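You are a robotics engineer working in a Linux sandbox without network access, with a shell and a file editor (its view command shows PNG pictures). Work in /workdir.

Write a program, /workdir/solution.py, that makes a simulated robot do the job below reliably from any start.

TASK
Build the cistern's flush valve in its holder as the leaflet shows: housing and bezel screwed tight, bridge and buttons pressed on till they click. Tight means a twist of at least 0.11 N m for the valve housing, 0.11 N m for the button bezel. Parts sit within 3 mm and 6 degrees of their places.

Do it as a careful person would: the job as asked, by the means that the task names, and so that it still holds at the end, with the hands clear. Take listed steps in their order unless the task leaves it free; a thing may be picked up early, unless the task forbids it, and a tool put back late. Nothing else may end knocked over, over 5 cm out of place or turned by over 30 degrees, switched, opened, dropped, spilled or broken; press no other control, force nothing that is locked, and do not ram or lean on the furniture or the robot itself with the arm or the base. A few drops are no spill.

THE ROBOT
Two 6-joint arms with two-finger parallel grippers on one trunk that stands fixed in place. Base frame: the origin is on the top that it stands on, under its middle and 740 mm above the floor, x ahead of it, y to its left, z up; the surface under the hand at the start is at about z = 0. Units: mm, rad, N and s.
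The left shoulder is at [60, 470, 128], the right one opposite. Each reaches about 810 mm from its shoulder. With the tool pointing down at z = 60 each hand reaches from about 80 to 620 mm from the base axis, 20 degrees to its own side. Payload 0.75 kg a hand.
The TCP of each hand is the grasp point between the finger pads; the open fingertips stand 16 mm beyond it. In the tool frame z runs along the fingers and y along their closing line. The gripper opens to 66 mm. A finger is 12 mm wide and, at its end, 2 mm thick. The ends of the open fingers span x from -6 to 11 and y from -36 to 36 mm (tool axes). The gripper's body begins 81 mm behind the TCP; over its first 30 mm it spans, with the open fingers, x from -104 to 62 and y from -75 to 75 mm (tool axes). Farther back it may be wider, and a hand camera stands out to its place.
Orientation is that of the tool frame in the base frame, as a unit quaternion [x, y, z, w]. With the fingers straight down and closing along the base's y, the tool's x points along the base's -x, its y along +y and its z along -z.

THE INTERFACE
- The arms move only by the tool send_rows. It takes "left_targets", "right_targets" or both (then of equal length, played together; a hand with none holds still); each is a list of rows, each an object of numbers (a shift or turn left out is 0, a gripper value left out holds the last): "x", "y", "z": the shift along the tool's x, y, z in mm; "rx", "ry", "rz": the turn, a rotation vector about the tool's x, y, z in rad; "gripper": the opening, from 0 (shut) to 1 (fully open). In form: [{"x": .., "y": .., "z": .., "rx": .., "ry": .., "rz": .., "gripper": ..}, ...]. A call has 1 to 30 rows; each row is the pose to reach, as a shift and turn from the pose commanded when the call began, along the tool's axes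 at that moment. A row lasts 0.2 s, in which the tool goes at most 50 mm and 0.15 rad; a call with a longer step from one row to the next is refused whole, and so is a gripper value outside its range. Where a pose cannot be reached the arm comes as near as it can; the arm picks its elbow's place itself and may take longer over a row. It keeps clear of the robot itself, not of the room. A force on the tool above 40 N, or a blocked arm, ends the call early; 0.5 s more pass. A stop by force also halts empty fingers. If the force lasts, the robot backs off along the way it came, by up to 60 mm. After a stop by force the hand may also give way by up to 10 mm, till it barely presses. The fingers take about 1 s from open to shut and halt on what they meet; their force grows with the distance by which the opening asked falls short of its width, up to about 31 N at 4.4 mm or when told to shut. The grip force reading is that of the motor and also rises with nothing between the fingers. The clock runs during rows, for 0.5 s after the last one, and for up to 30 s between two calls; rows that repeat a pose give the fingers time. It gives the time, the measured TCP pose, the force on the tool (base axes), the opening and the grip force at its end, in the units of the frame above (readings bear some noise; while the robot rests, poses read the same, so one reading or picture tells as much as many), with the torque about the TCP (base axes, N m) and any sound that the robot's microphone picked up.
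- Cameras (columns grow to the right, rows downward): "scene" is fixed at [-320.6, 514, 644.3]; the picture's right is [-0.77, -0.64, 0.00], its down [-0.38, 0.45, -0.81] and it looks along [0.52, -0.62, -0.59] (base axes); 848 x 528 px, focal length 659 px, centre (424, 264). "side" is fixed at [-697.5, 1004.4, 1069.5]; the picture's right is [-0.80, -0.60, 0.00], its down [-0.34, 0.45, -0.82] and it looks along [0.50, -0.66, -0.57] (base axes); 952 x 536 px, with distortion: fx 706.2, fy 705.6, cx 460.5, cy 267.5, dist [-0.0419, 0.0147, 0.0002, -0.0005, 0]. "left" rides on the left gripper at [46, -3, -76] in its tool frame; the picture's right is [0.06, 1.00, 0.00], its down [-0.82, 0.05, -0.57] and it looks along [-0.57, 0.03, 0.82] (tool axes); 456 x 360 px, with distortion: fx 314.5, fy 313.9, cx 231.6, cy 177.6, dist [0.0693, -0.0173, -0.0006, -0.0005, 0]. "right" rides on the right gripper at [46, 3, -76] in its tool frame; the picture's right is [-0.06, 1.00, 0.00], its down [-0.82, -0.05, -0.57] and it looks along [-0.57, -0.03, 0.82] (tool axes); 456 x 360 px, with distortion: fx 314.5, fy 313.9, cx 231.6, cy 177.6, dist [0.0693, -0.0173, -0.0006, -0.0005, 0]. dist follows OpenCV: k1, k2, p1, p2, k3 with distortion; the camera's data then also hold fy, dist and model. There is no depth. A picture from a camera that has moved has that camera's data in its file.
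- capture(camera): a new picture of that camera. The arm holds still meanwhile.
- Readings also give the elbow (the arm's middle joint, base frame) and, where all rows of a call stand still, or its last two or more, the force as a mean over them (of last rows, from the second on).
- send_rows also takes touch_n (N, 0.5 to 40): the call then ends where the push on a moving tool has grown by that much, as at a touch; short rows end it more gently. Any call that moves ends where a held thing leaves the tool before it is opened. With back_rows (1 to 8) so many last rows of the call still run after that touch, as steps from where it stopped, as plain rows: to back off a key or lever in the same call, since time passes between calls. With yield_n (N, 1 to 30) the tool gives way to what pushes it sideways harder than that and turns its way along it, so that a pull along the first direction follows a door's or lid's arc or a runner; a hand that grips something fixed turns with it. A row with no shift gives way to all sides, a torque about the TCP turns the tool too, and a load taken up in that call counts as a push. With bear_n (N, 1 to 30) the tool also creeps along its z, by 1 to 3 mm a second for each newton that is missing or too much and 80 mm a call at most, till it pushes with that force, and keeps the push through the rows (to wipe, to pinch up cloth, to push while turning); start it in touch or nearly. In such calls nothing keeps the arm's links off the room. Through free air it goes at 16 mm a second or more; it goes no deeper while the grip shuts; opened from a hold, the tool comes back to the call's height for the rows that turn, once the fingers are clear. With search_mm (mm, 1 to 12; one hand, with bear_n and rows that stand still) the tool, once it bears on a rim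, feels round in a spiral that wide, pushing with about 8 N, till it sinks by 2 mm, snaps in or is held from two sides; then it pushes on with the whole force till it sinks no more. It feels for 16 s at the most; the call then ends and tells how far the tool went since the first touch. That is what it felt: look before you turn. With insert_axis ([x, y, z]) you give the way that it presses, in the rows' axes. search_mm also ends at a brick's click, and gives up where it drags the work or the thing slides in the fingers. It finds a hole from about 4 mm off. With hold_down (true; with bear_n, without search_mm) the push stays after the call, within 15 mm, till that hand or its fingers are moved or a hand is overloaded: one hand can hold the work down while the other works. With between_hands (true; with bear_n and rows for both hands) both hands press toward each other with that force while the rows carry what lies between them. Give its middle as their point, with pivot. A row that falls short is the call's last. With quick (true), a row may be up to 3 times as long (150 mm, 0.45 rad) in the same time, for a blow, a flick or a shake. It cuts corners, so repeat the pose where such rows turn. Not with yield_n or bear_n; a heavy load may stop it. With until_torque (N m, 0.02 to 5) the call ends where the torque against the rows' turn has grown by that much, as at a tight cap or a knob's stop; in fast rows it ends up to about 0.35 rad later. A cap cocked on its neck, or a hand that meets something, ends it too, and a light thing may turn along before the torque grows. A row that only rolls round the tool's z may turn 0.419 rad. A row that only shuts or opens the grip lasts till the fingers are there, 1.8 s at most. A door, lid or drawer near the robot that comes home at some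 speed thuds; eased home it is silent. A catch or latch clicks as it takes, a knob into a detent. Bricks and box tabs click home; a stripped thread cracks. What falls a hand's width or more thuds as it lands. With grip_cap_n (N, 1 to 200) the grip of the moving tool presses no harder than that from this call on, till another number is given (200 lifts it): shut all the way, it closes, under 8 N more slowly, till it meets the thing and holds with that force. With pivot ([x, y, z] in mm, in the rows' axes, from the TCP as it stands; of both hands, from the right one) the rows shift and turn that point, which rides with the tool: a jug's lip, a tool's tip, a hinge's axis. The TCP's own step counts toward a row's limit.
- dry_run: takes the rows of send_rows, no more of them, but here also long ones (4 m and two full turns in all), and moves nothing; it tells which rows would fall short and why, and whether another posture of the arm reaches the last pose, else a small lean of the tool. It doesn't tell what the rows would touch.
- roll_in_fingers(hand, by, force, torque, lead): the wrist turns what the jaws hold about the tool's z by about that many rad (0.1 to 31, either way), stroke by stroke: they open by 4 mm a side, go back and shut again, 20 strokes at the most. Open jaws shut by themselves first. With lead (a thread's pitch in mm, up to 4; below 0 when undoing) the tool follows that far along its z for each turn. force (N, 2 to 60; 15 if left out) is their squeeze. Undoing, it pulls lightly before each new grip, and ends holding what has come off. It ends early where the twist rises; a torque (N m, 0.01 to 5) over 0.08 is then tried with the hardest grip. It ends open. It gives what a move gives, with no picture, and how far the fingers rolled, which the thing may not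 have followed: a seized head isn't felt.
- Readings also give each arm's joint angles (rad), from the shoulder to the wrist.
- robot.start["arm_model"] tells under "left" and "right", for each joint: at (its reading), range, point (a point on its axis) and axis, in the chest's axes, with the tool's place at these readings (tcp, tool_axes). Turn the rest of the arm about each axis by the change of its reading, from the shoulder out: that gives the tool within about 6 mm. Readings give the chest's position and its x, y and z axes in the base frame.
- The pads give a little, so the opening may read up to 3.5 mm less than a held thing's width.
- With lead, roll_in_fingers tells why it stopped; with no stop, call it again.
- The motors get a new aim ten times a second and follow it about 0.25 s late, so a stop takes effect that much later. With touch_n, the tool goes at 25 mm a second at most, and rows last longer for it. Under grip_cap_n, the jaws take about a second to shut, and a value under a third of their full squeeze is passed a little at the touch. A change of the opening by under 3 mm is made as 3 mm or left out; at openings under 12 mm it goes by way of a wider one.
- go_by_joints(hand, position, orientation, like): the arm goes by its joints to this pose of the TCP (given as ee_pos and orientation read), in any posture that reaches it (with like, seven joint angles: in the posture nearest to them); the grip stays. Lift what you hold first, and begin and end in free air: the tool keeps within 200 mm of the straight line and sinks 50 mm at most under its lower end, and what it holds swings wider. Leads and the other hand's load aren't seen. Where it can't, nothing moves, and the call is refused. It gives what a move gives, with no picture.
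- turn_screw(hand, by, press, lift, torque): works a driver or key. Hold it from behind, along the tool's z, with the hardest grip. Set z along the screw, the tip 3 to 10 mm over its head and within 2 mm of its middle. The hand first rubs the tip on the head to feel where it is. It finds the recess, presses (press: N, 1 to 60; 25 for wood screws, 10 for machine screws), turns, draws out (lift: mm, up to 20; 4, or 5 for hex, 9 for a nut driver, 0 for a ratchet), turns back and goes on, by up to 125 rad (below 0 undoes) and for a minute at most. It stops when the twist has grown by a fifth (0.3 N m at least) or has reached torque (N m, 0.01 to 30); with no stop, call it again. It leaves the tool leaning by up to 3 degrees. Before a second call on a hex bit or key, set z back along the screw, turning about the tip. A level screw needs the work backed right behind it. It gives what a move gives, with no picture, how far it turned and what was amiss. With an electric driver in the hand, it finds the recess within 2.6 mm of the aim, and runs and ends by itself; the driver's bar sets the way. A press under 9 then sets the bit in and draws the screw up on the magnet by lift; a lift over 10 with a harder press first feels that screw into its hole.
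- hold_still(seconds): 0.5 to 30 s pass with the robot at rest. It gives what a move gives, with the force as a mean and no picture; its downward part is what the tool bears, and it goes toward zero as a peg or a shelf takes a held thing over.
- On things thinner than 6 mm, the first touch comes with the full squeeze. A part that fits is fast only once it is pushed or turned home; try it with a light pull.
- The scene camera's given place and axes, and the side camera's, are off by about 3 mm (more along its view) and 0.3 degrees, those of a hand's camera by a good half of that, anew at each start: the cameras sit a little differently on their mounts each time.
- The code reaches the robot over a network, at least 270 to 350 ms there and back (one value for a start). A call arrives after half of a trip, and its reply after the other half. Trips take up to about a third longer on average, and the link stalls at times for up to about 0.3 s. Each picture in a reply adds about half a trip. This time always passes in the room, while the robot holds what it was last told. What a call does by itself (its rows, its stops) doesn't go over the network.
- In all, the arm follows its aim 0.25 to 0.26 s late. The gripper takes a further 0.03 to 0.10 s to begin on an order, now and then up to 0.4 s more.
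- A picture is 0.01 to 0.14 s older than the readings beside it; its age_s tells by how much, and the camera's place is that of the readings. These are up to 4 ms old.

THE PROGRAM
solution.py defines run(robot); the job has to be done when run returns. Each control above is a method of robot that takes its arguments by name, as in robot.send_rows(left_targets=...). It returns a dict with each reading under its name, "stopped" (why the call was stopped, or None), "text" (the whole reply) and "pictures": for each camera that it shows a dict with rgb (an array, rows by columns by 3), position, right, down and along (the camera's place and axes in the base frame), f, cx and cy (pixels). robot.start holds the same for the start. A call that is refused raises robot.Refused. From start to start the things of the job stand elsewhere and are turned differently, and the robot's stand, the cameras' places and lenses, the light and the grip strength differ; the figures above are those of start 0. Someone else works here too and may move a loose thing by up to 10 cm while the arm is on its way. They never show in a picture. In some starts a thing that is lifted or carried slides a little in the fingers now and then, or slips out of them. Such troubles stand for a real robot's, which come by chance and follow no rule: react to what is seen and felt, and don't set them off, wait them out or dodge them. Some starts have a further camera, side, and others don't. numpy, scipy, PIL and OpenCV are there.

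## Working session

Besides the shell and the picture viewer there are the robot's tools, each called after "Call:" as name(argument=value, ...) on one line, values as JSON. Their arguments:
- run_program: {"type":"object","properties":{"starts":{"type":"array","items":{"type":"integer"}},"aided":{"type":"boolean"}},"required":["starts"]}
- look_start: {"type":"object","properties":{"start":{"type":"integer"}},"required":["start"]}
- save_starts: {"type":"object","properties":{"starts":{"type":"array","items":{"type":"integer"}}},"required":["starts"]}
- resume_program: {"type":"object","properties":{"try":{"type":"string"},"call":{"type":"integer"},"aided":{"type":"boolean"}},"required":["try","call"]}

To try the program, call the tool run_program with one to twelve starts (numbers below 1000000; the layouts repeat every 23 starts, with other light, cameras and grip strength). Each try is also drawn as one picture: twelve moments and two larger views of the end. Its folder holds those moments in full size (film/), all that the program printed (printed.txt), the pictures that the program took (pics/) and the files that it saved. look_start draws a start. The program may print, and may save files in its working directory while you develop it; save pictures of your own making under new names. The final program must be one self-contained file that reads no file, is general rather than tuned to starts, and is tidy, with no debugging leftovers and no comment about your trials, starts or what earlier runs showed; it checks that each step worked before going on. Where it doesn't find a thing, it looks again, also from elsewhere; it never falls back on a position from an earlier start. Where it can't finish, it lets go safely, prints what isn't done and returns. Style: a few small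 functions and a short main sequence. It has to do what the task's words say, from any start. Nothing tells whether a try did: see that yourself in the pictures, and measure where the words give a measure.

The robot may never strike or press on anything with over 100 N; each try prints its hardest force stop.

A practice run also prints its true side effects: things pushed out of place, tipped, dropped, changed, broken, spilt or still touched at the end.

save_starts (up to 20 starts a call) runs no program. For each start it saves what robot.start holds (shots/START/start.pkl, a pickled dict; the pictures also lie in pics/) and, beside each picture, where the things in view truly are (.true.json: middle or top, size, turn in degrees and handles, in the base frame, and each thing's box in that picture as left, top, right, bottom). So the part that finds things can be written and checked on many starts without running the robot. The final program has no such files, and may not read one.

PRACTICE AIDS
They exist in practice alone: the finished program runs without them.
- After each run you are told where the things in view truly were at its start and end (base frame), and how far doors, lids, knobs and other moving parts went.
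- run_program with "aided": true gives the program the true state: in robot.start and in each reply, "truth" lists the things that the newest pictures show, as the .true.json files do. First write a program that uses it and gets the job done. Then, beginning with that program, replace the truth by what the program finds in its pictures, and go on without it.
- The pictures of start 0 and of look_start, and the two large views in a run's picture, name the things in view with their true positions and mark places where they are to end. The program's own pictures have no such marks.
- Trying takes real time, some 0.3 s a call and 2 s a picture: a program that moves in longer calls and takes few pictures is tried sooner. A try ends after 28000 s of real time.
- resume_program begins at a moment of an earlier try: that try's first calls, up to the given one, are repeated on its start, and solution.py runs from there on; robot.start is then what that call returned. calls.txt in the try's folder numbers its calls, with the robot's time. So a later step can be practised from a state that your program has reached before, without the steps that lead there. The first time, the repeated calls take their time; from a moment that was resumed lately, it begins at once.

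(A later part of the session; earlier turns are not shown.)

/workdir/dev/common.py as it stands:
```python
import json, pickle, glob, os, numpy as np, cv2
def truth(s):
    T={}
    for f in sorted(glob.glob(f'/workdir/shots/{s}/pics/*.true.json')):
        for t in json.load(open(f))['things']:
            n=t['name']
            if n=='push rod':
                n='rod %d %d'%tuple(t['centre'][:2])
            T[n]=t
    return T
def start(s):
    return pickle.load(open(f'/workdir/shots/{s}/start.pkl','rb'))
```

View /workdir/dev/m.png

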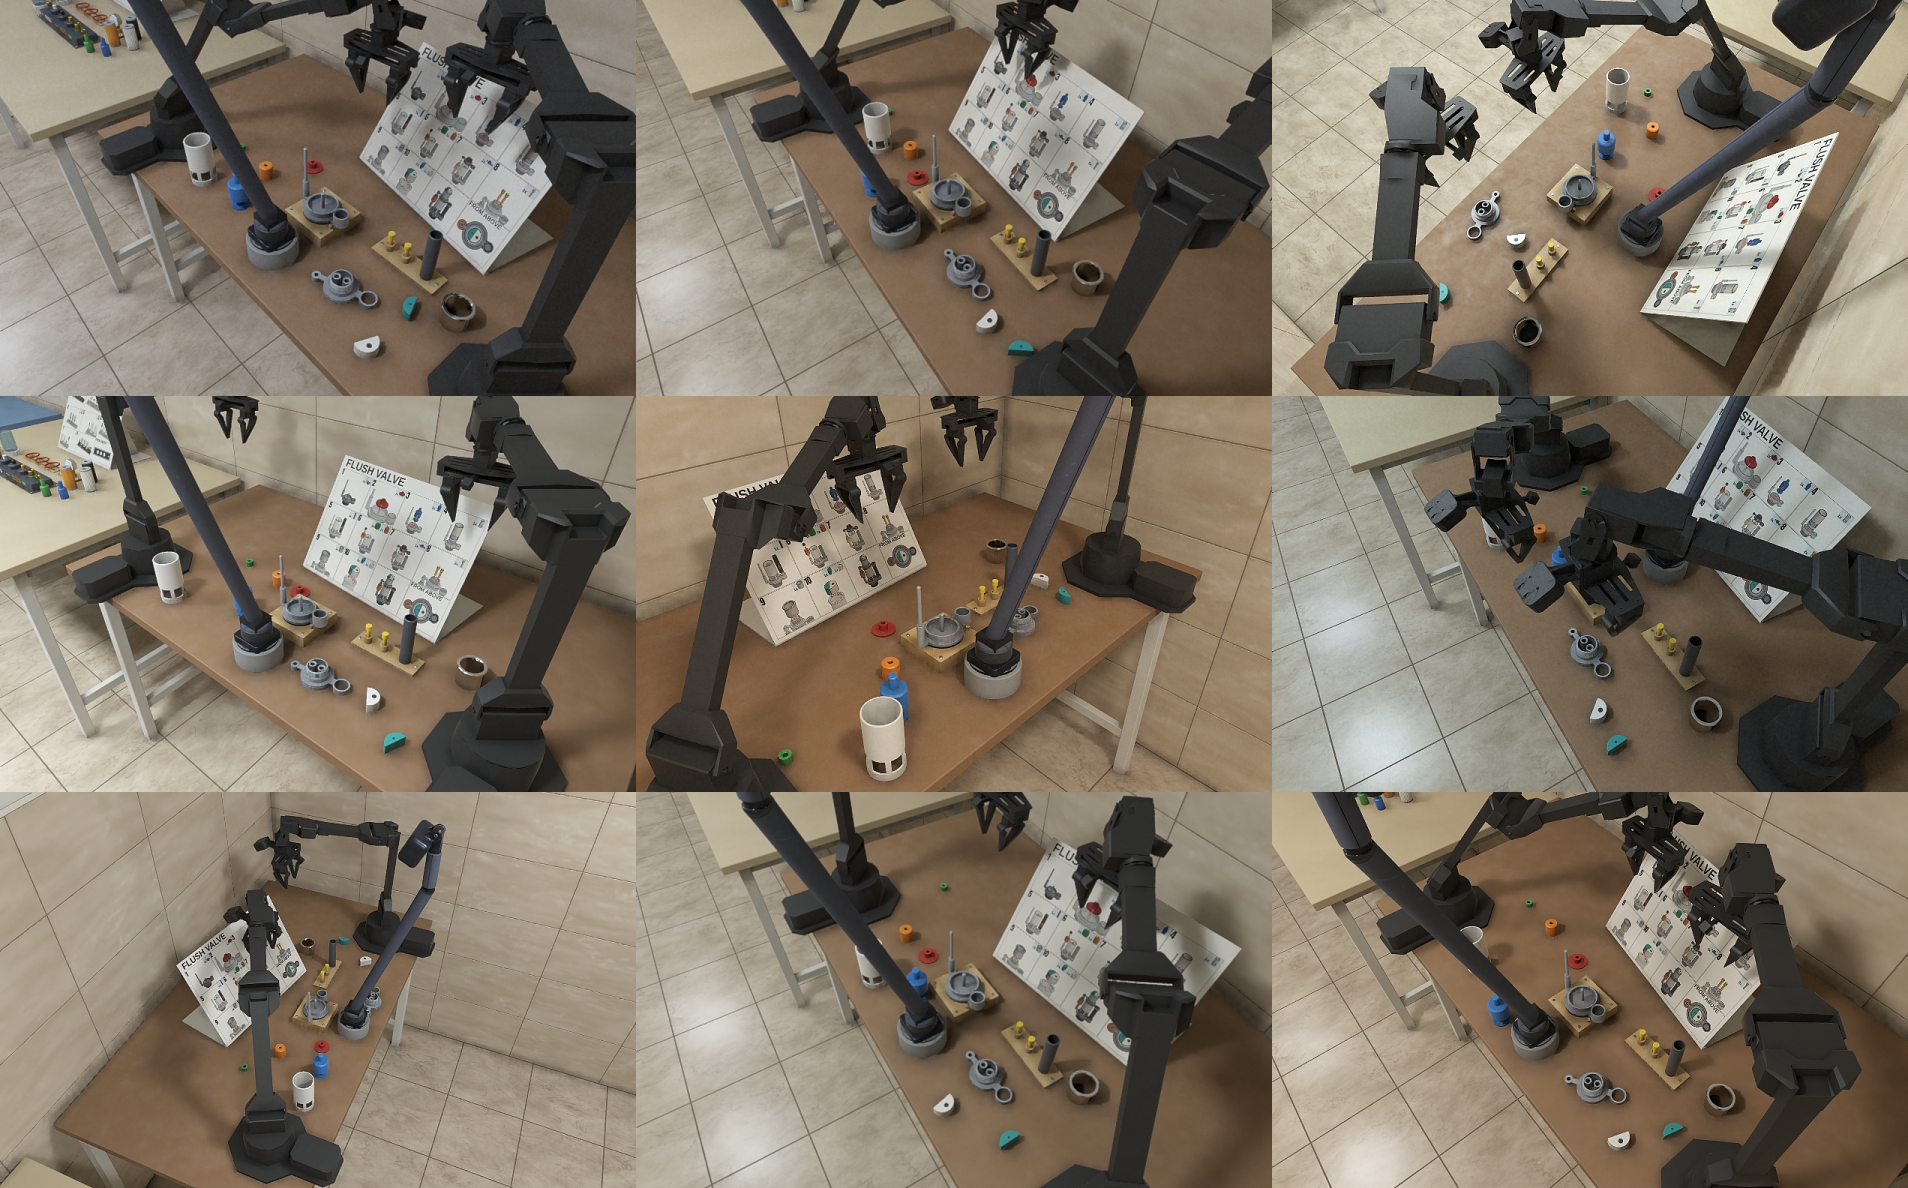

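```bash
cd /workdir/dev; python3 -c "
from common import *
ims=[cv2.imread(f'../shots/{s}/pics/000_{c}.png')[::-1,::-1] for s in range(0,12) for c in ('left','right')]
ims=[cv2.resize(i,(304,240)) for i in ims]
cv2.imwrite('m.png',np.vstack([np.hstack(ims[i:i+6]) for i in (0,6,12,18)]))
im=cv2.imread('../shots/4/pics/000_scene.png')[60:480,180:680]
cv2.imwrite('m2.png',cv2.resize(im,None,fx=3,fy=3,interpolation=cv2.INTER_CUBIC))
"
```

```text
(no output)
```

View /workdir/dev/m.png

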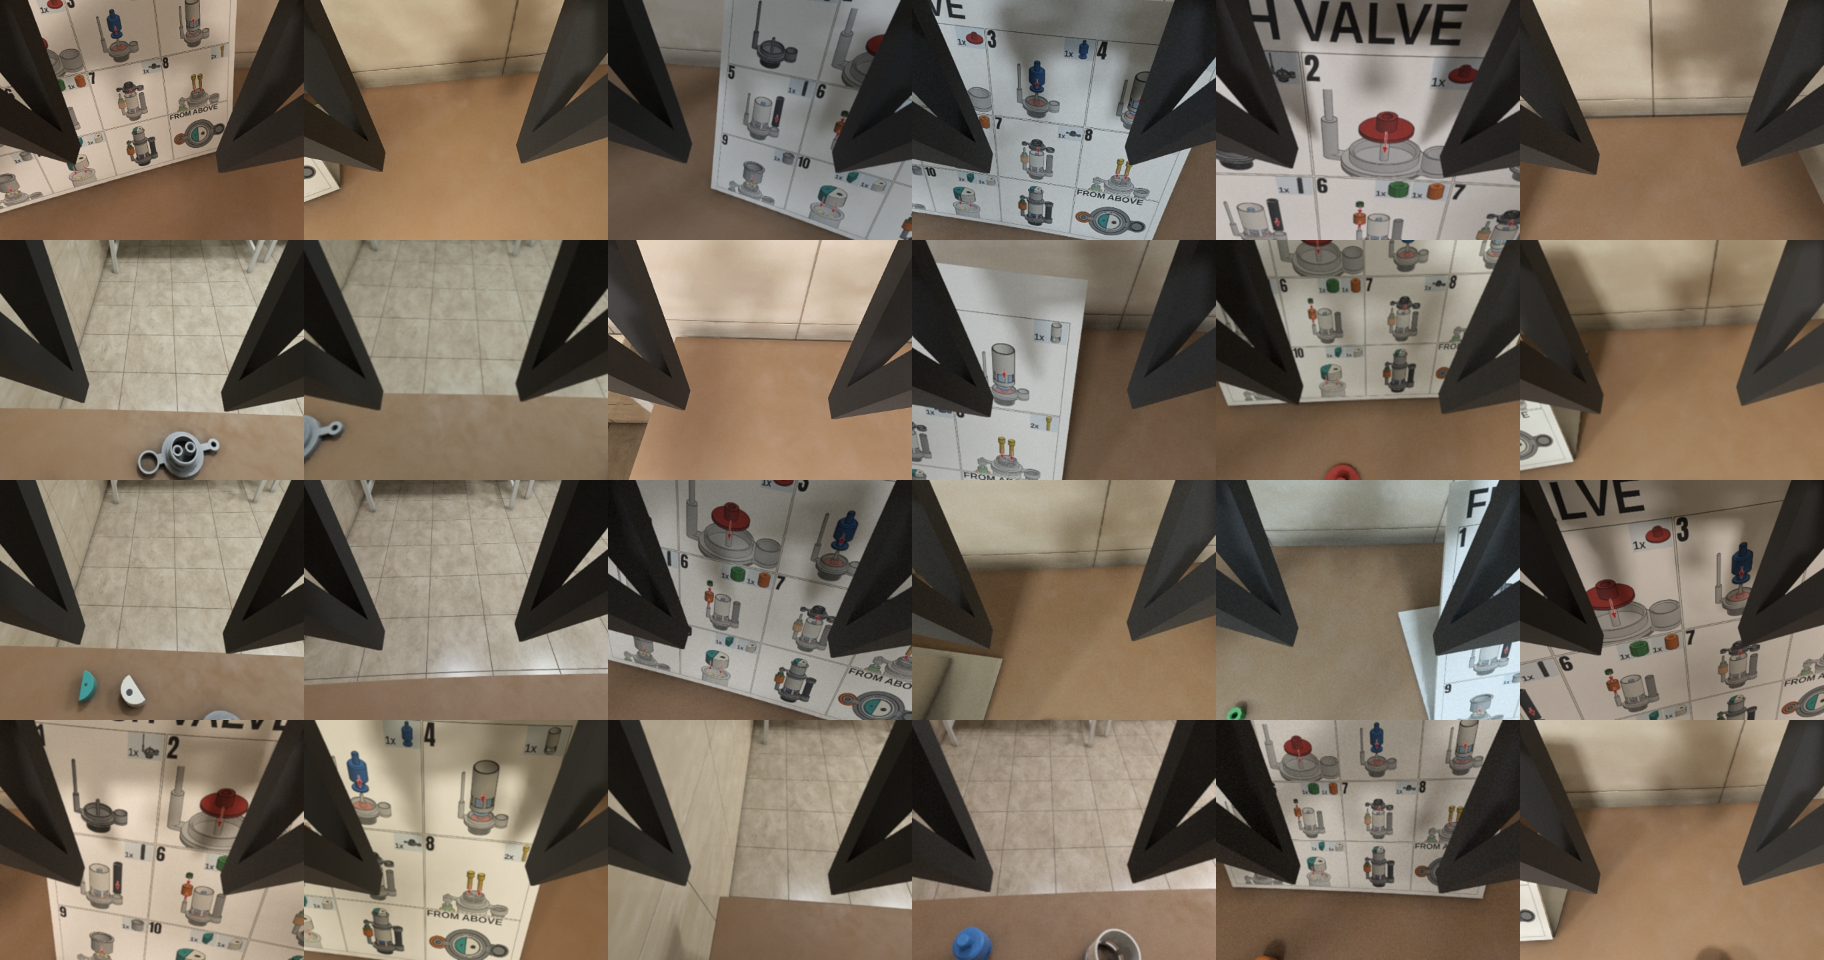

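View /workdir/dev/m2.png

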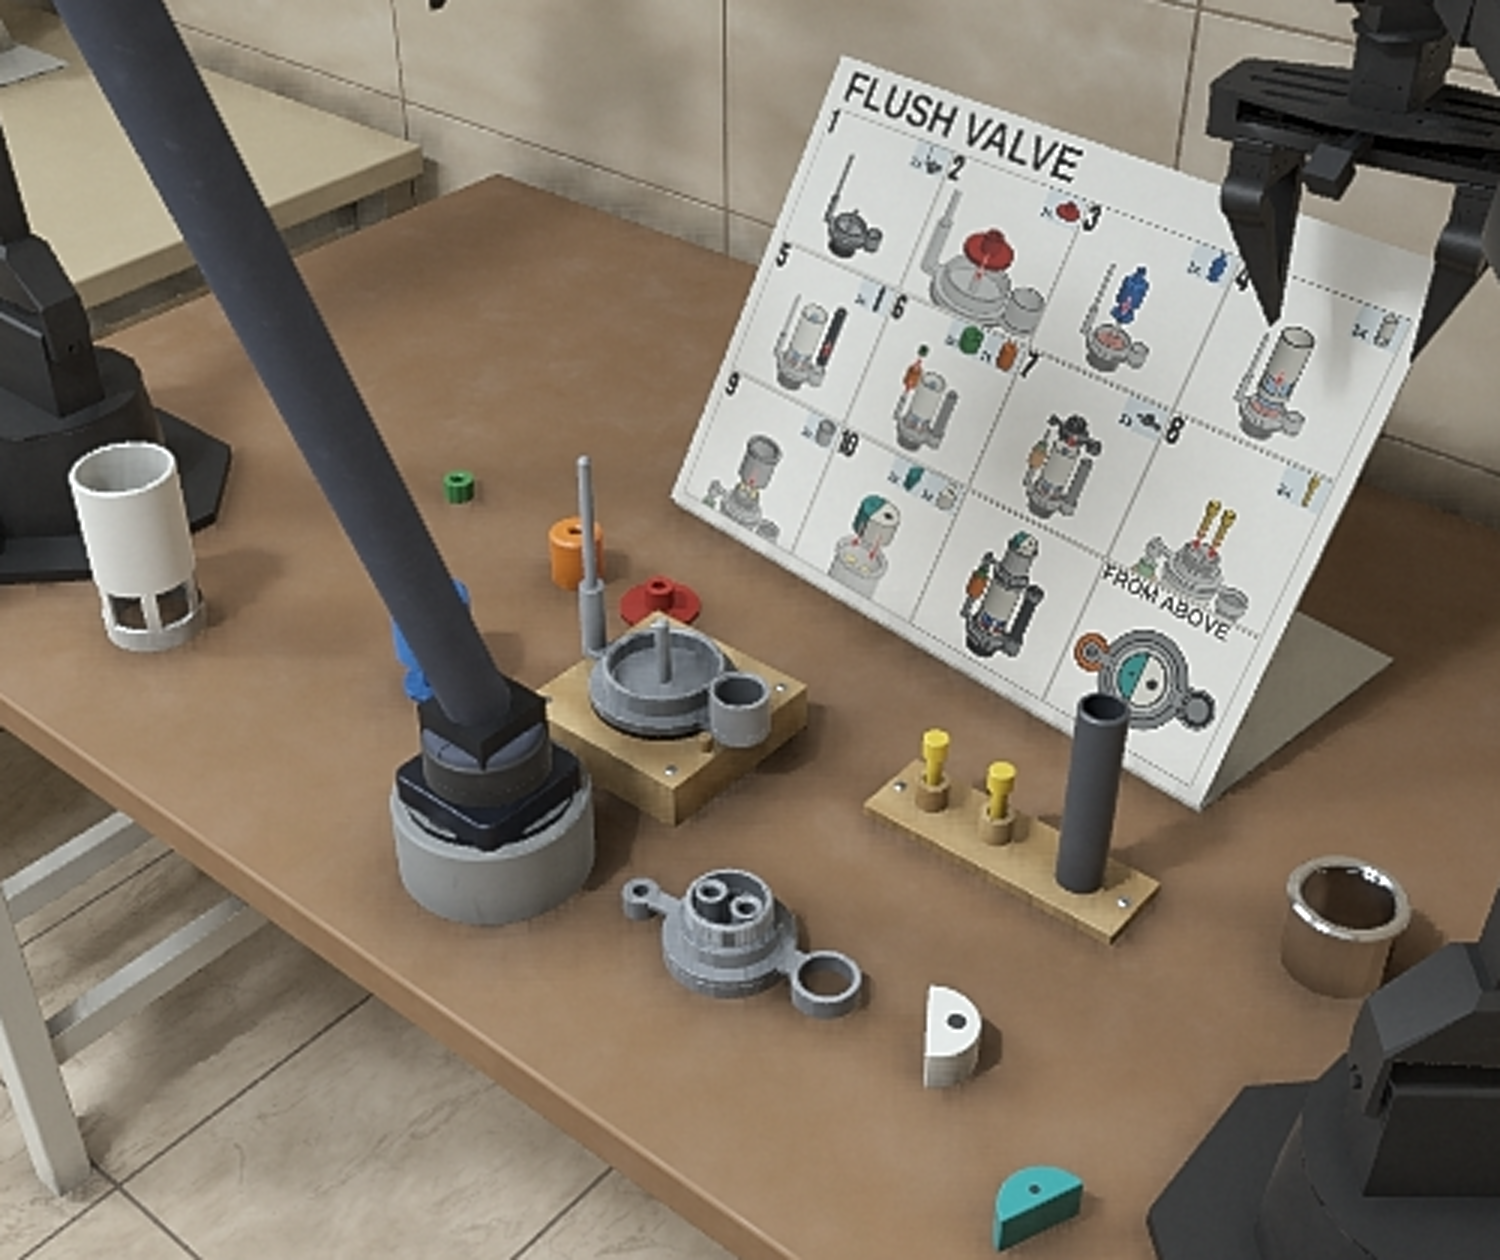

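```bash
cd /workdir; cat > solution.py <<'EOF'
import numpy as np, time, os, sys, pickle
from scipy.spatial.transform import Rotation as Rot

def pose(r, h):
    return np.array(r[h+'_ee_pos']), Rot.from_quat(r[h+'_orientation']).as_matrix()

def toolR(yaw, tilt):
    # yaw: heading in which the camera looks; tilt: fingers lean toward this heading
    return Rot.from_euler('z', yaw).as_matrix() @ Rot.from_euler('y', -tilt).as_matrix() @ np.diag([-1., 1, -1])

def run(robot):
    print(os.getcwd(), os.listdir('.'), [a for a in dir(robot) if not a.startswith('_')])
    st = {'r': robot.start}
    def move(h, p, R, step=30, **kw):
        p0, R0 = pose(st['r'], h)
        d = R0.T @ (np.array(p) - p0); w = Rot.from_matrix(R0.T @ R).as_rotvec()
        n = int(max(np.linalg.norm(d)/step, np.linalg.norm(w)/0.14)) + 1
        rows = [dict(zip(('x','y','z','rx','ry','rz'), map(float, np.r_[d, w]*(i+1)/n))) for i in range(n)]
        t = time.time()
        r = robot.send_rows(**{h+'_targets': rows}, **kw)
        st['r'] = r
        p1, R1 = pose(r, h)
        print('move', h, n, 'real %.2f' % (time.time()-t), 't', r['time_s'], 'err', np.round(p1-p, 1), np.round(np.degrees(Rot.from_matrix(R1@R.T).as_rotvec()), 2), r[h+'_ft_force'], r['stopped'], list(r.get('pictures', {})))
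        return r
    r = move('left', [230, 130, 280], toolR(0.2, 0.2))
    print(r['text']); print({k: v for k, v in r.items() if k not in ('text', 'pictures')})
    for i in range(3):
        move('left', [230, 130, 280], toolR(0.2, 0.2))
    t = time.time(); r = robot.capture(camera='left'); print('cap', time.time()-t, r['text'], r.keys())
    n = np.array([np.cos(0.28), np.sin(0.28), 0]); s = np.array([-n[1], n[0], 0])
    for d, z in ((-40, 240), (-90, 175), (-135, 110)):
        for y in (150, 50, -50, -150):
            move('left', np.array([452, 127, z]) + n*d + s*y, toolR(0.28, 0.3))
            t = time.time(); r = robot.capture(camera='left'); print('cap', time.time()-t)
        move('left', np.array([452, 127, z+10]) + n*(d-50) + s*y, toolR(0.28, 0.3))
    t = time.time(); r = robot.capture(camera='scene'); print('cap', time.time()-t)
    r = robot.dry_run(left_targets=[{'z': -100}, {'z': -400}])
    print(r)
EOF
```

```text
(no output)
```

Call:
run_program(starts=[0], aided=true)

```text
start 0: the program ran to its end; ended at 37 s after 34 calls; force stops 0; side effects: none; picture: runs/003_start0/film.png
truly, at the start (base frame, mm): rubber seal middle [89.0, 183.0, 9.0], turned -86.0 degrees; valve piston middle [-16.0, 140.0, 44.0], turned -103.0 degrees; overflow tube middle [170.0, -242.0, 63.0], turned -90.0 degrees; float middle [198.0, 109.0, 18.0], turned -89.0 degrees; stop collar middle [167.0, 282.0, 7.0], turned -62.0 degrees; push rod middle [170.0, -152.0, 30.0], turned -90.0 degrees; push rod middle [170.0, -192.0, 30.0], turned -90.0 degrees; valve housing middle [76.0, 263.0, 55.0], turned -92.0 degrees; valve bridge middle [71.0, -193.0, 17.0], turned -82.0 degrees; button bezel middle [244.0, -350.0, 22.0], turned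 -86.0 degrees; large flush button middle [-43.0, -236.0, 11.0], turned -56.0 degrees; small flush button middle [162.0, -386.0, 11.0], turned -129.0 degrees; leaflet middle [452.0, 127.0, 133.0], turned -74.0 degrees; valve outlet middle [130.0, -6.0, 81.0], turned -90.0 degrees
truly, at the end (base frame, mm): rubber seal middle [89.0, 183.0, 9.0], turned -86.0 degrees; valve piston middle [-16.0, 140.0, 44.0], turned -103.0 degrees; overflow tube middle [170.0, -242.0, 63.0], turned -90.0 degrees; float middle [198.0, 109.0, 18.0], turned -89.0 degrees; stop collar middle [167.0, 282.0, 7.0], turned -62.0 degrees; push rod middle [170.0, -152.0, 30.0], turned -90.0 degrees; push rod middle [170.0, -192.0, 30.0], turned -90.0 degrees; valve housing middle [76.0, 263.0, 55.0], turned -92.0 degrees; valve bridge middle [71.0, -193.0, 17.0], turned -82.0 degrees; button bezel middle [244.0, -350.0, 22.0], turned -86.0 degrees; large flush button middle [-43.0, -236.0, 11.0], turned -56.0 degrees; small flush button middle [162.0, -386.0, 11.0], turned -129.0 degrees; leaflet middle [452.0, 127.0, 133.0], turned -74.0 degrees; valve outlet middle [130.0, -6.0, 81.0], turned -90.0 degrees
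 [-4.9 13.7  0.7] [-0.24  0.08  0.09] [-4.2, 9.8, -0.3] None []
cap 0.4095189571380615
move left 2 real 0.54 t 35.6 err [33.6 23.4 -8. ] [-0.06  0.12 -0.36] [-0.8, 4.8, 1.4] None []
cap 0.7083845138549805
{'stopped': None, 'text': 'left hand would fall short: row 1, 2 (row 1: the arm is stretched; short by 91.0 mm and 0.0 rad; no clear posture reaches the last pose from here)', 'left hand would fall short': 'row 1, 2 (row 1: the arm is stretched; short by 91.0 mm and 0.0 rad; no clear posture reaches the last pose from here)', 'truth': [{'name': 'rubber seal', 'centre': [89.0, 183.0, 9.0], 'size': [49.0, 49.0, 18.0], 'yaw': -86.0, 'tilt': 0, 'foot_top_z': [0.0, 18.0]}, {'name': 'valve piston', 'centre': [-16.0, 140.0, 44.0], 'size': [44.0, 44.0, 88.0], 'yaw': -103.0, 'tilt': 0, 'foot_top_z': [0.0, 88.0]}, {'name': 'overflow tube', 'centre': [170.0, -242.0, 63.0], 'size': [25.0, 25.0, 110.0], 'yaw': -90.0, 'tilt': 0, 'foot_top_z': [8.0, 118.0]}, {'name': 'float', 'centre': [198.0, 109.0, 18.0], 'size': [32.0, 32.0, 36.0], 'yaw': -89.0, 'tilt': 0, 'foot_top_z': [0.0, 36.0]}, {'name': 'stop collar', 'centre': [167.0, 282.0, 7.0], 'size': [20.0, 20.0, 14.0], 'yaw': -62.0, 'tilt': 0, 'foot_top_z': [0.0, 14.0]}, {'name': 'push rod', 'centre': [170.0, -152.0, 30.0], 'size': [13.0, 13.0, 44.0], 'yaw': -90.0, 'tilt': 0, 'foot_top_z': [8.0, 52.0]}, {'name': 'push rod', 'centre': [170.0, -192.0, 30.0], 'size': [13.0, 13.0, 44.0], 'yaw': -90.0, 'tilt': 0, 'foot_top_z': [8.0, 52.0]}, {'name': 'valve housing', 'centre': [76.0, 263.0, 55.0], 'size': [58.0, 58.0, 110.0], 'yaw': -92.0, 'tilt': 0, 'foot_top_z': [0.0, 110.0]}, {'name': 'valve bridge', 'centre': [71.0, -193.0, 17.0], 'size': [131.0, 65.0, 34.0], 'yaw': -82.0, 'tilt': 0, 'foot_top_z': [0.0, 34.0]}, {'name': 'button bezel', 'centre':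 [244.0, -350.0, 22.0], 'size': [56.0, 56.0, 44.0], 'yaw': -86.0, 'tilt': 0, 'foot_top_z': [0.0, 44.0]}, {'name': 'large flush button', 'centre': [-43.0, -236.0, 11.0], 'size': [24.0, 42.0, 22.0], 'yaw': -56.0, 'tilt': 0, 'foot_top_z': [0.0, 22.0]}, {'name': 'small flush button', 'centre': [162.0, -386.0, 11.0], 'size': [18.0, 41.0, 22.0], 'yaw': -129.0, 'tilt': 0, 'foot_top_z': [0.0, 22.0]}, {'name': 'leaflet', 'centre': [452.0, 127.0, 133.0], 'size': [420.0, 193.0, 265.0], 'yaw': -74.0, 'tilt': 0, 'foot_top_z': [0.0, 265.0]}, {'name': 'valve outlet', 'centre': [130.0, -6.0, 81.0], 'size': [129.0, 82.0, 157.0], 'yaw': -90.0, 'tilt': 0, 'foot_top_z': [2.0, 159.0]}], 'pictures': {}}
```

```bash
cd /workdir; ls runs/003_start0 runs/003_start0/*/; cut -c1-700 runs/003_start0/printed.txt | head -120; head -5 runs/003_start0/calls.txt
```

```text
runs/003_start0:
calls.txt
film
film.png
pics
printed.txt
solution.py

runs/003_start0/film/:
00_0s.png
01_7s.png
02_7s.png
03_13s.png
04_19s.png
05_25s.png
06_25s.png
07_30s.png
08_36s.png
09_36s.png
10_36s.png
11_37s.png

runs/003_start0/pics/:
000_left.json
000_left.png
000_right.json
000_right.png
000_scene.json
000_scene.png
000_side.json
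000_side.png
005_left.json
005_left.png
008_left.json
008_left.png
010_left.json
010_left.png
012_left.json
012_left.png
015_left.json
015_left.png
018_left.json
018_left.png
021_left.json
021_left.png
023_left.json
023_left.png
025_left.json
025_left.png
029_left.json
029_left.png
031_left.json
031_left.png
034_left.json
034_left.png
036_left.json
036_left.png
039_scene.json
039_scene.png
/workdir/runs/003_start0 ['.link', 'solution.py', 'printed.txt', 'pics'] ['Refused', 'start']
move left 4 real 0.77 t 1.5 err [ 0.9 -1.3 -1.9] [ 0.46  0.2  -0.1 ] [3.9, -11.3, 6.3] None []
time_s: 1.5
left_ee_pos: [230.9, 128.7, 278.1]
left_orientation: [-0.098, 0.99, 0.014, 0.098]
left_ft_force: [3.9, -11.3, 6.3]
left_moment: [0.16, 0.2, 0.05]
left_width: 66.1
left_finger_force: 0.1
left_joint angles: [1.208, 0.066, 0.0, 1.335, -0.195, 1.712, 1.374]
left_elbow: [88.1, 395.9, 422.9]
right_ee_pos: [355.4, -284.5, 242.5]
right_orientation: [-0.001, 1.0, -0.004, -0.004]
right_ft_force: [-1.2, 0.5, 0.6]
right_moment: [-0.19, 0.13, 0.0]
right_width: 66.1
right_finger_force: 0.1
right_joint angles: [0.562, -0.026, 0.0, 1.555, -0.002, 1.627, 0.56]
right_elbow: [103.9, -442.8, 430.0]
left joints allow a turn about the tool's z of: [4.363, -1.571]
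chest position: [0.1, 0.1, 128.2]
chest axes: [[1.0, 0.0, 0.0], [0.0, 1.0, 0.0], [0.0, 0.0, 1.0]]
{'stopped': None, 'time_s': 1.5, 'left_ee_pos': [230.9, 128.7, 278.1], 'left_orientation': [-0.098, 0.99, 0.014, 0.098], 'left_ft_force': [3.9, -11.3, 6.3], 'left_moment': [0.16, 0.2, 0.05], 'left_width': 66.1, 'left_finger_force': 0.1, 'left_joint angles': [1.208, 0.066, 0.0, 1.335, -0.195, 1.712, 1.374], 'left_elbow': [88.1, 395.9, 422.9], 'right_ee_pos': [355.4, -284.5, 242.5], 'right_orientation': [-0.001, 1.0, -0.004, -0.004], 'right_ft_force': [-1.2, 0.5, 0.6], 'right_moment': [-0.19, 0.13, 0.0], 'right_width': 66.1, 'right_finger_force': 0.1, 'right_joint angles': [0.562, -0.026, 0.0, 1.555, -0.002, 1.627, 0.56], 'right_elbow': [103.9, -442.8, 430.0], "left joints allow a turn about t
move left 1 real 0.47 t 2.6 err [-0.3  0.5 -0.5] [ 0.12  0.05 -0.03] [5.3, -12.8, 6.3] None []
move left 1 real 0.47 t 3.6 err [-0.7  0.2  0.4] [-0.21 -0.1  -0.06] [4.8, -12.8, 6.8] None []
move left 1 real 0.46 t 4.6 err [-0.1  0.2 -0.2] [-0.25 -0.1   0.28] [3.2, -7.7, 2.7] None []
cap 0.46520185470581055 taken dict_keys(['stopped', 'text', 'taken', 'truth', 'pictures'])
move left 7 real 1.06 t 7.3 err [-0.5  1.1 -1.3] [-0.4   0.53 -0.05] [7.8, -7.2, 3.7] None []
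cap 0.5246870517730713
move left 4 real 0.80 t 9.4 err [-1.7  2.5  2. ] [-0.29 -0.39  0.06] [-7.2, 8.8, -6.3] None []
cap 0.4092280864715576
move left 4 real 0.93 t 11.6 err [ 1.7 -1.8  0.9] [ 0.03  0.   -0.11] [-6.5, 9.8, -4.0] None []
cap 0.420086145401001
move left 4 real 0.56 t 13.1 err [-25.8  94.2   0.8] [ 0.03  0.   -0.11] [-6.2, 8.0, -2.6] None []
cap 0.4976227283477783
move left 4 real 0.53 t 14.6 err [ 22.2 107.8  -8.9] [-0.1  -0.02 -0.01] [-5.6, 8.2, -1.6] None []
move left 8 real 1.21 t 17.2 err [ 0.1 -1.5 -2.4] [0.19 0.37 0.05] [7.7, -8.3, 0.9] None []
cap 0.4144761562347412
move left 4 real 0.78 t 19.3 err [-3.4  2.8  2.4] [ 0.08 -0.34 -0.11] [-6.4, 8.4, -3.8] None []
cap 0.505455732345581
move left 4 real 0.79 t 21.4 err [2.6 1.2 0.5] [ 0.02 -0.12  0.12] [-8.2, 14.1, -4.9] None []
cap 0.42226338386535645
move left 4 real 0.75 t 23.3 err [-11.7  46.3   0.3] [-0.13  0.09  0.1 ] [-5.3, 9.3, -1.9] None []
cap 0.3942441940307617
move left 3 real 0.52 t 24.8 err [34.4 58.3 -9.9] [-0.19 -0.03 -0.14] [-2.8, 4.3, 0.0] None []
move left 9 real 1.46 t 27.7 err [-0.6 -2.1 -2.1] [ 0.13  0.26 -0.21] [5.3, -9.0, 0.2] None []
cap 0.4105229377746582
move left 4 real 0.79 t 29.8 err [-0.6  4.9  2.7] [-0.21 -0.39  0.32] [-4.7, 9.5, -2.2] None []
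cap 0.42269062995910645
move left 4 real 0.81 t 31.9 err [ 0.7  0.3 -1.8] [ 0.35 -0.2   0.29] [-5.2, 13.6, -1.2] None []
cap 0.41915225982666016
move left 4 real 0.89 t 34.2 err [-4.9 13.7  0.7] [-0.24  0.08  0.09] [-4.2, 9.8, -0.3] None []
cap 0.4095189571380615
move left 2 real 0.54 t 35.6 err [33.6 23.4 -8. ] [-0.06  0.12 -0.36] [-0.8, 4.8, 1.4] None []
cap 0.7083845138549805
{'stopped': None, 'text': 'left hand would fall short: row 1, 2 (row 1: the arm is stretched; short by 91.0 mm and 0.0 rad; no clear posture reaches the last pose from here)', 'left hand would fall short': 'row 1, 2 (row 1: the arm is stretched; short by 91.0 mm and 0.0 rad; no clear posture reaches the last pose from here)', 'truth': [{'name': 'rubber seal', 'centre': [89.0, 183.0, 9.0], 'size': [49.0, 49.0, 18.0], 'yaw': -86.0, 'tilt': 0, 'foot_top_z': [0.0, 18.0]}, {'name': 'valve piston', 'centre': [-16.0, 140.0, 44.0], 'size': [44.0, 44.0, 88.0], 'yaw': -103.0, 'tilt': 0, 'foot_top_z': [0.0, 88.0]}, {'name': 'overflow tube', 'centre': [170.0, -242.0, 63.0], 'size': [25.0, 25.0, 110.0], 
1 1.5 s send_rows
2 2.6 s send_rows
3 3.6 s send_rows
4 4.6 s send_rows
5 4.9 s capture
```

View /workdir/runs/003_start0/film.png

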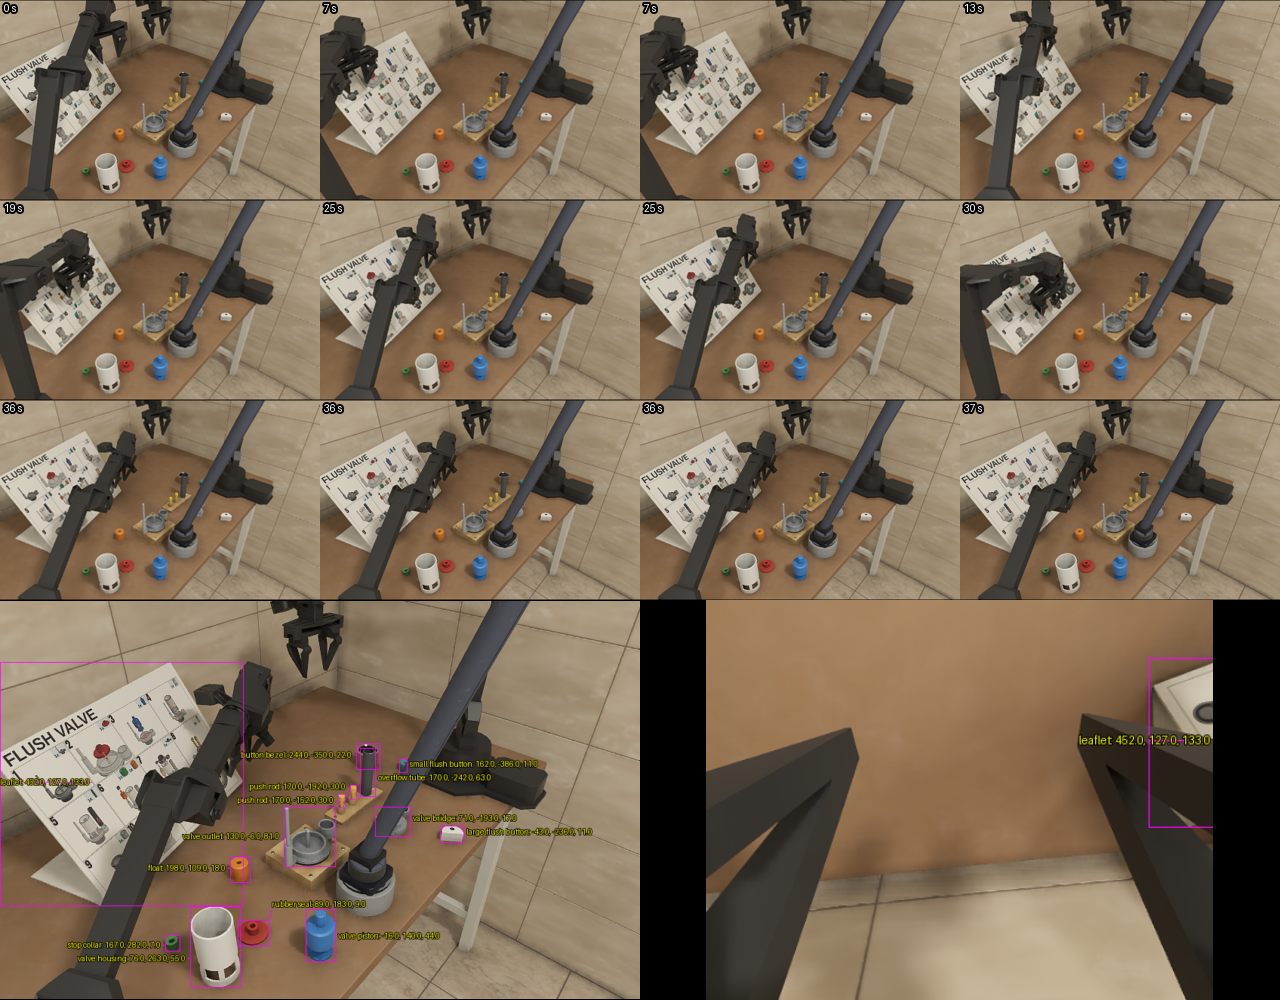

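```bash
cd /workdir/dev; cat >> common.py <<'EOF'
def sheet(ims, cols, out='/workdir/dev/m.png', scale=1.0):
    h=max(i.shape[0] for i in ims); w=max(i.shape[1] for i in ims)
    ims=[cv2.copyMakeBorder(i,0,h-i.shape[0],0,w-i.shape[1],cv2.BORDER_CONSTANT) for i in ims]
    while len(ims)%cols: ims.append(np.zeros_like(ims[0]))
    m=np.vstack([np.hstack(ims[i:i+cols]) for i in range(0,len(ims),cols)])
    if scale!=1: m=cv2.resize(m,None,fx=scale,fy=scale,interpolation=cv2.INTER_CUBIC if scale>1 else cv2.INTER_AREA)
    cv2.imwrite(out,m)
EOF
python3 -c "
from common import *
fs=sorted(glob.glob('../runs/003_start0/pics/*left.png'))[2:]
sheet([cv2.imread(f)[::-1,::-1] for f in fs],4)
"
```

```text
(no output)
```

View /workdir/dev/m.png

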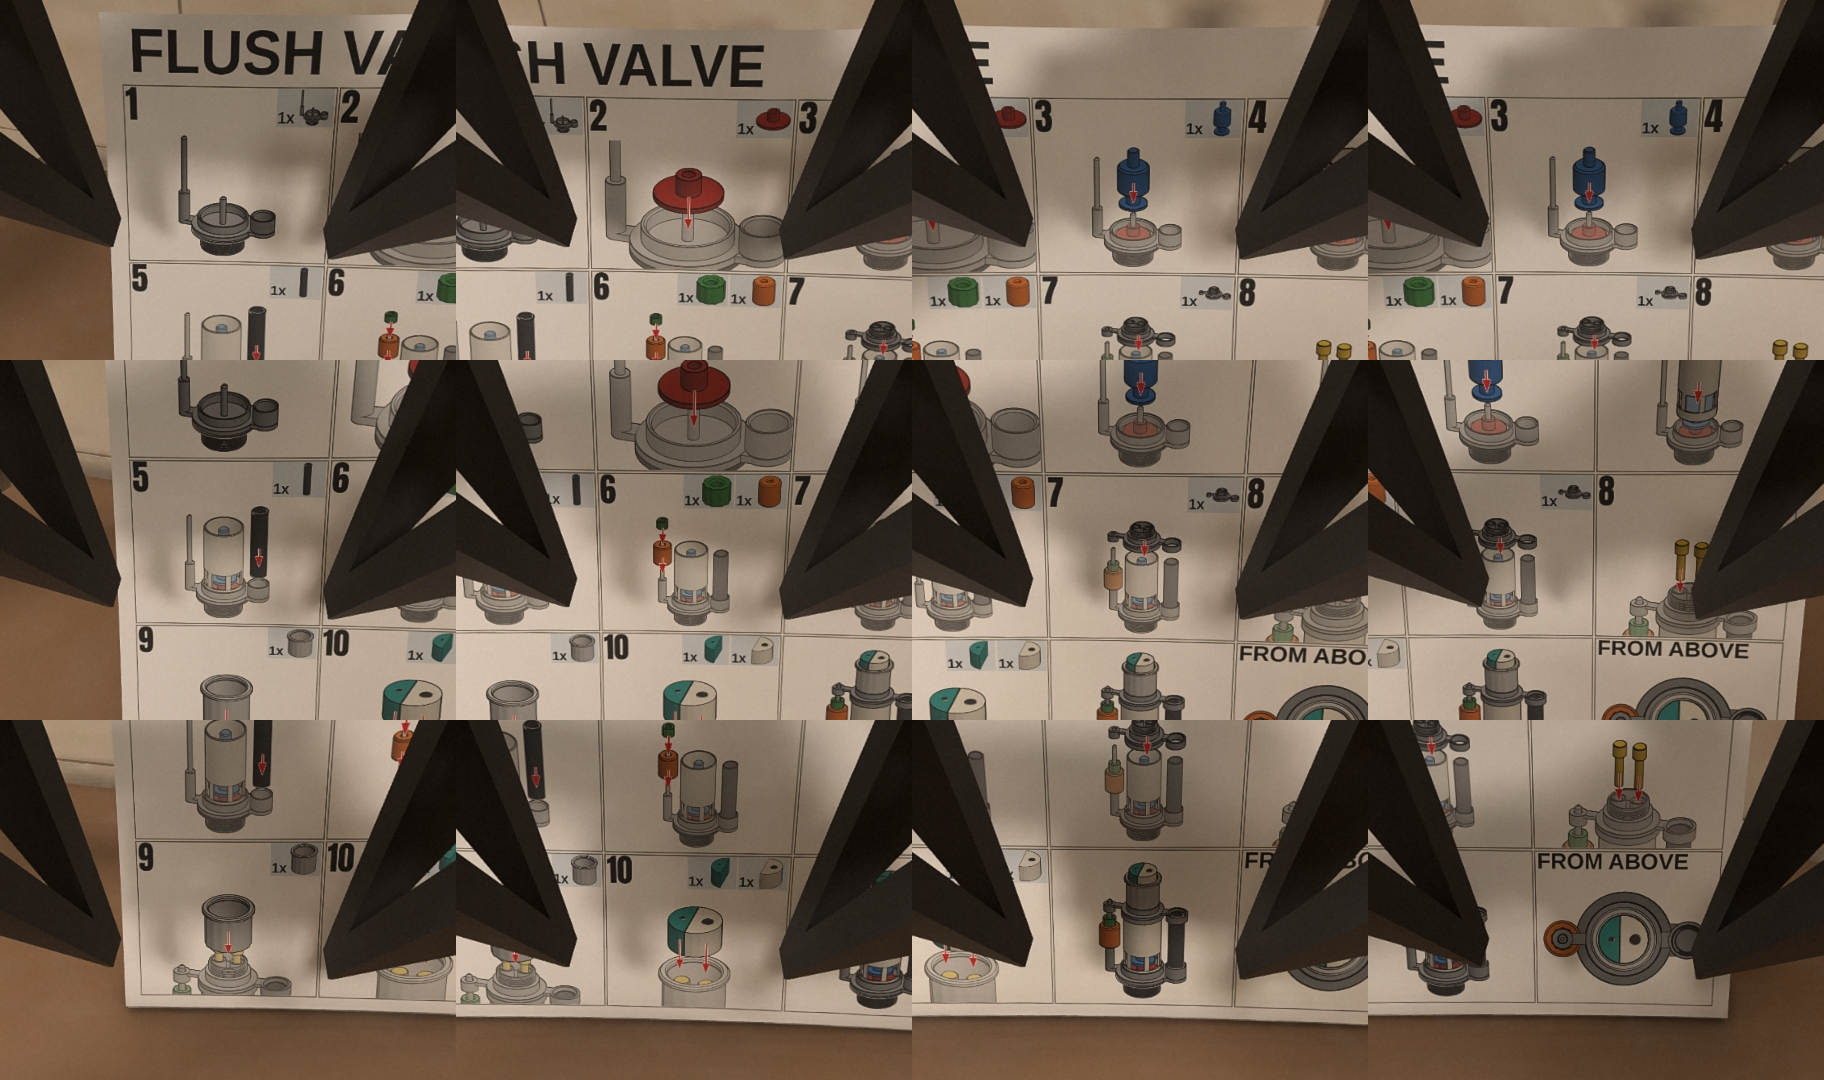

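```bash
cd /workdir/dev; python3 -c "
from common import *
m=cv2.imread('m.png'); m=np.clip(m*1.5,0,255).astype(np.uint8)
cs=[m[850:1010,1065:1225],m[850:1010,1540:1700],m[855:1015,615:775],m[850:1010,150:310],m[720:880,1550:1710],m[490:650,1060:1220]]
sheet(cs,3,'m2.png',3.6)
"
```

```text
(no output)
```

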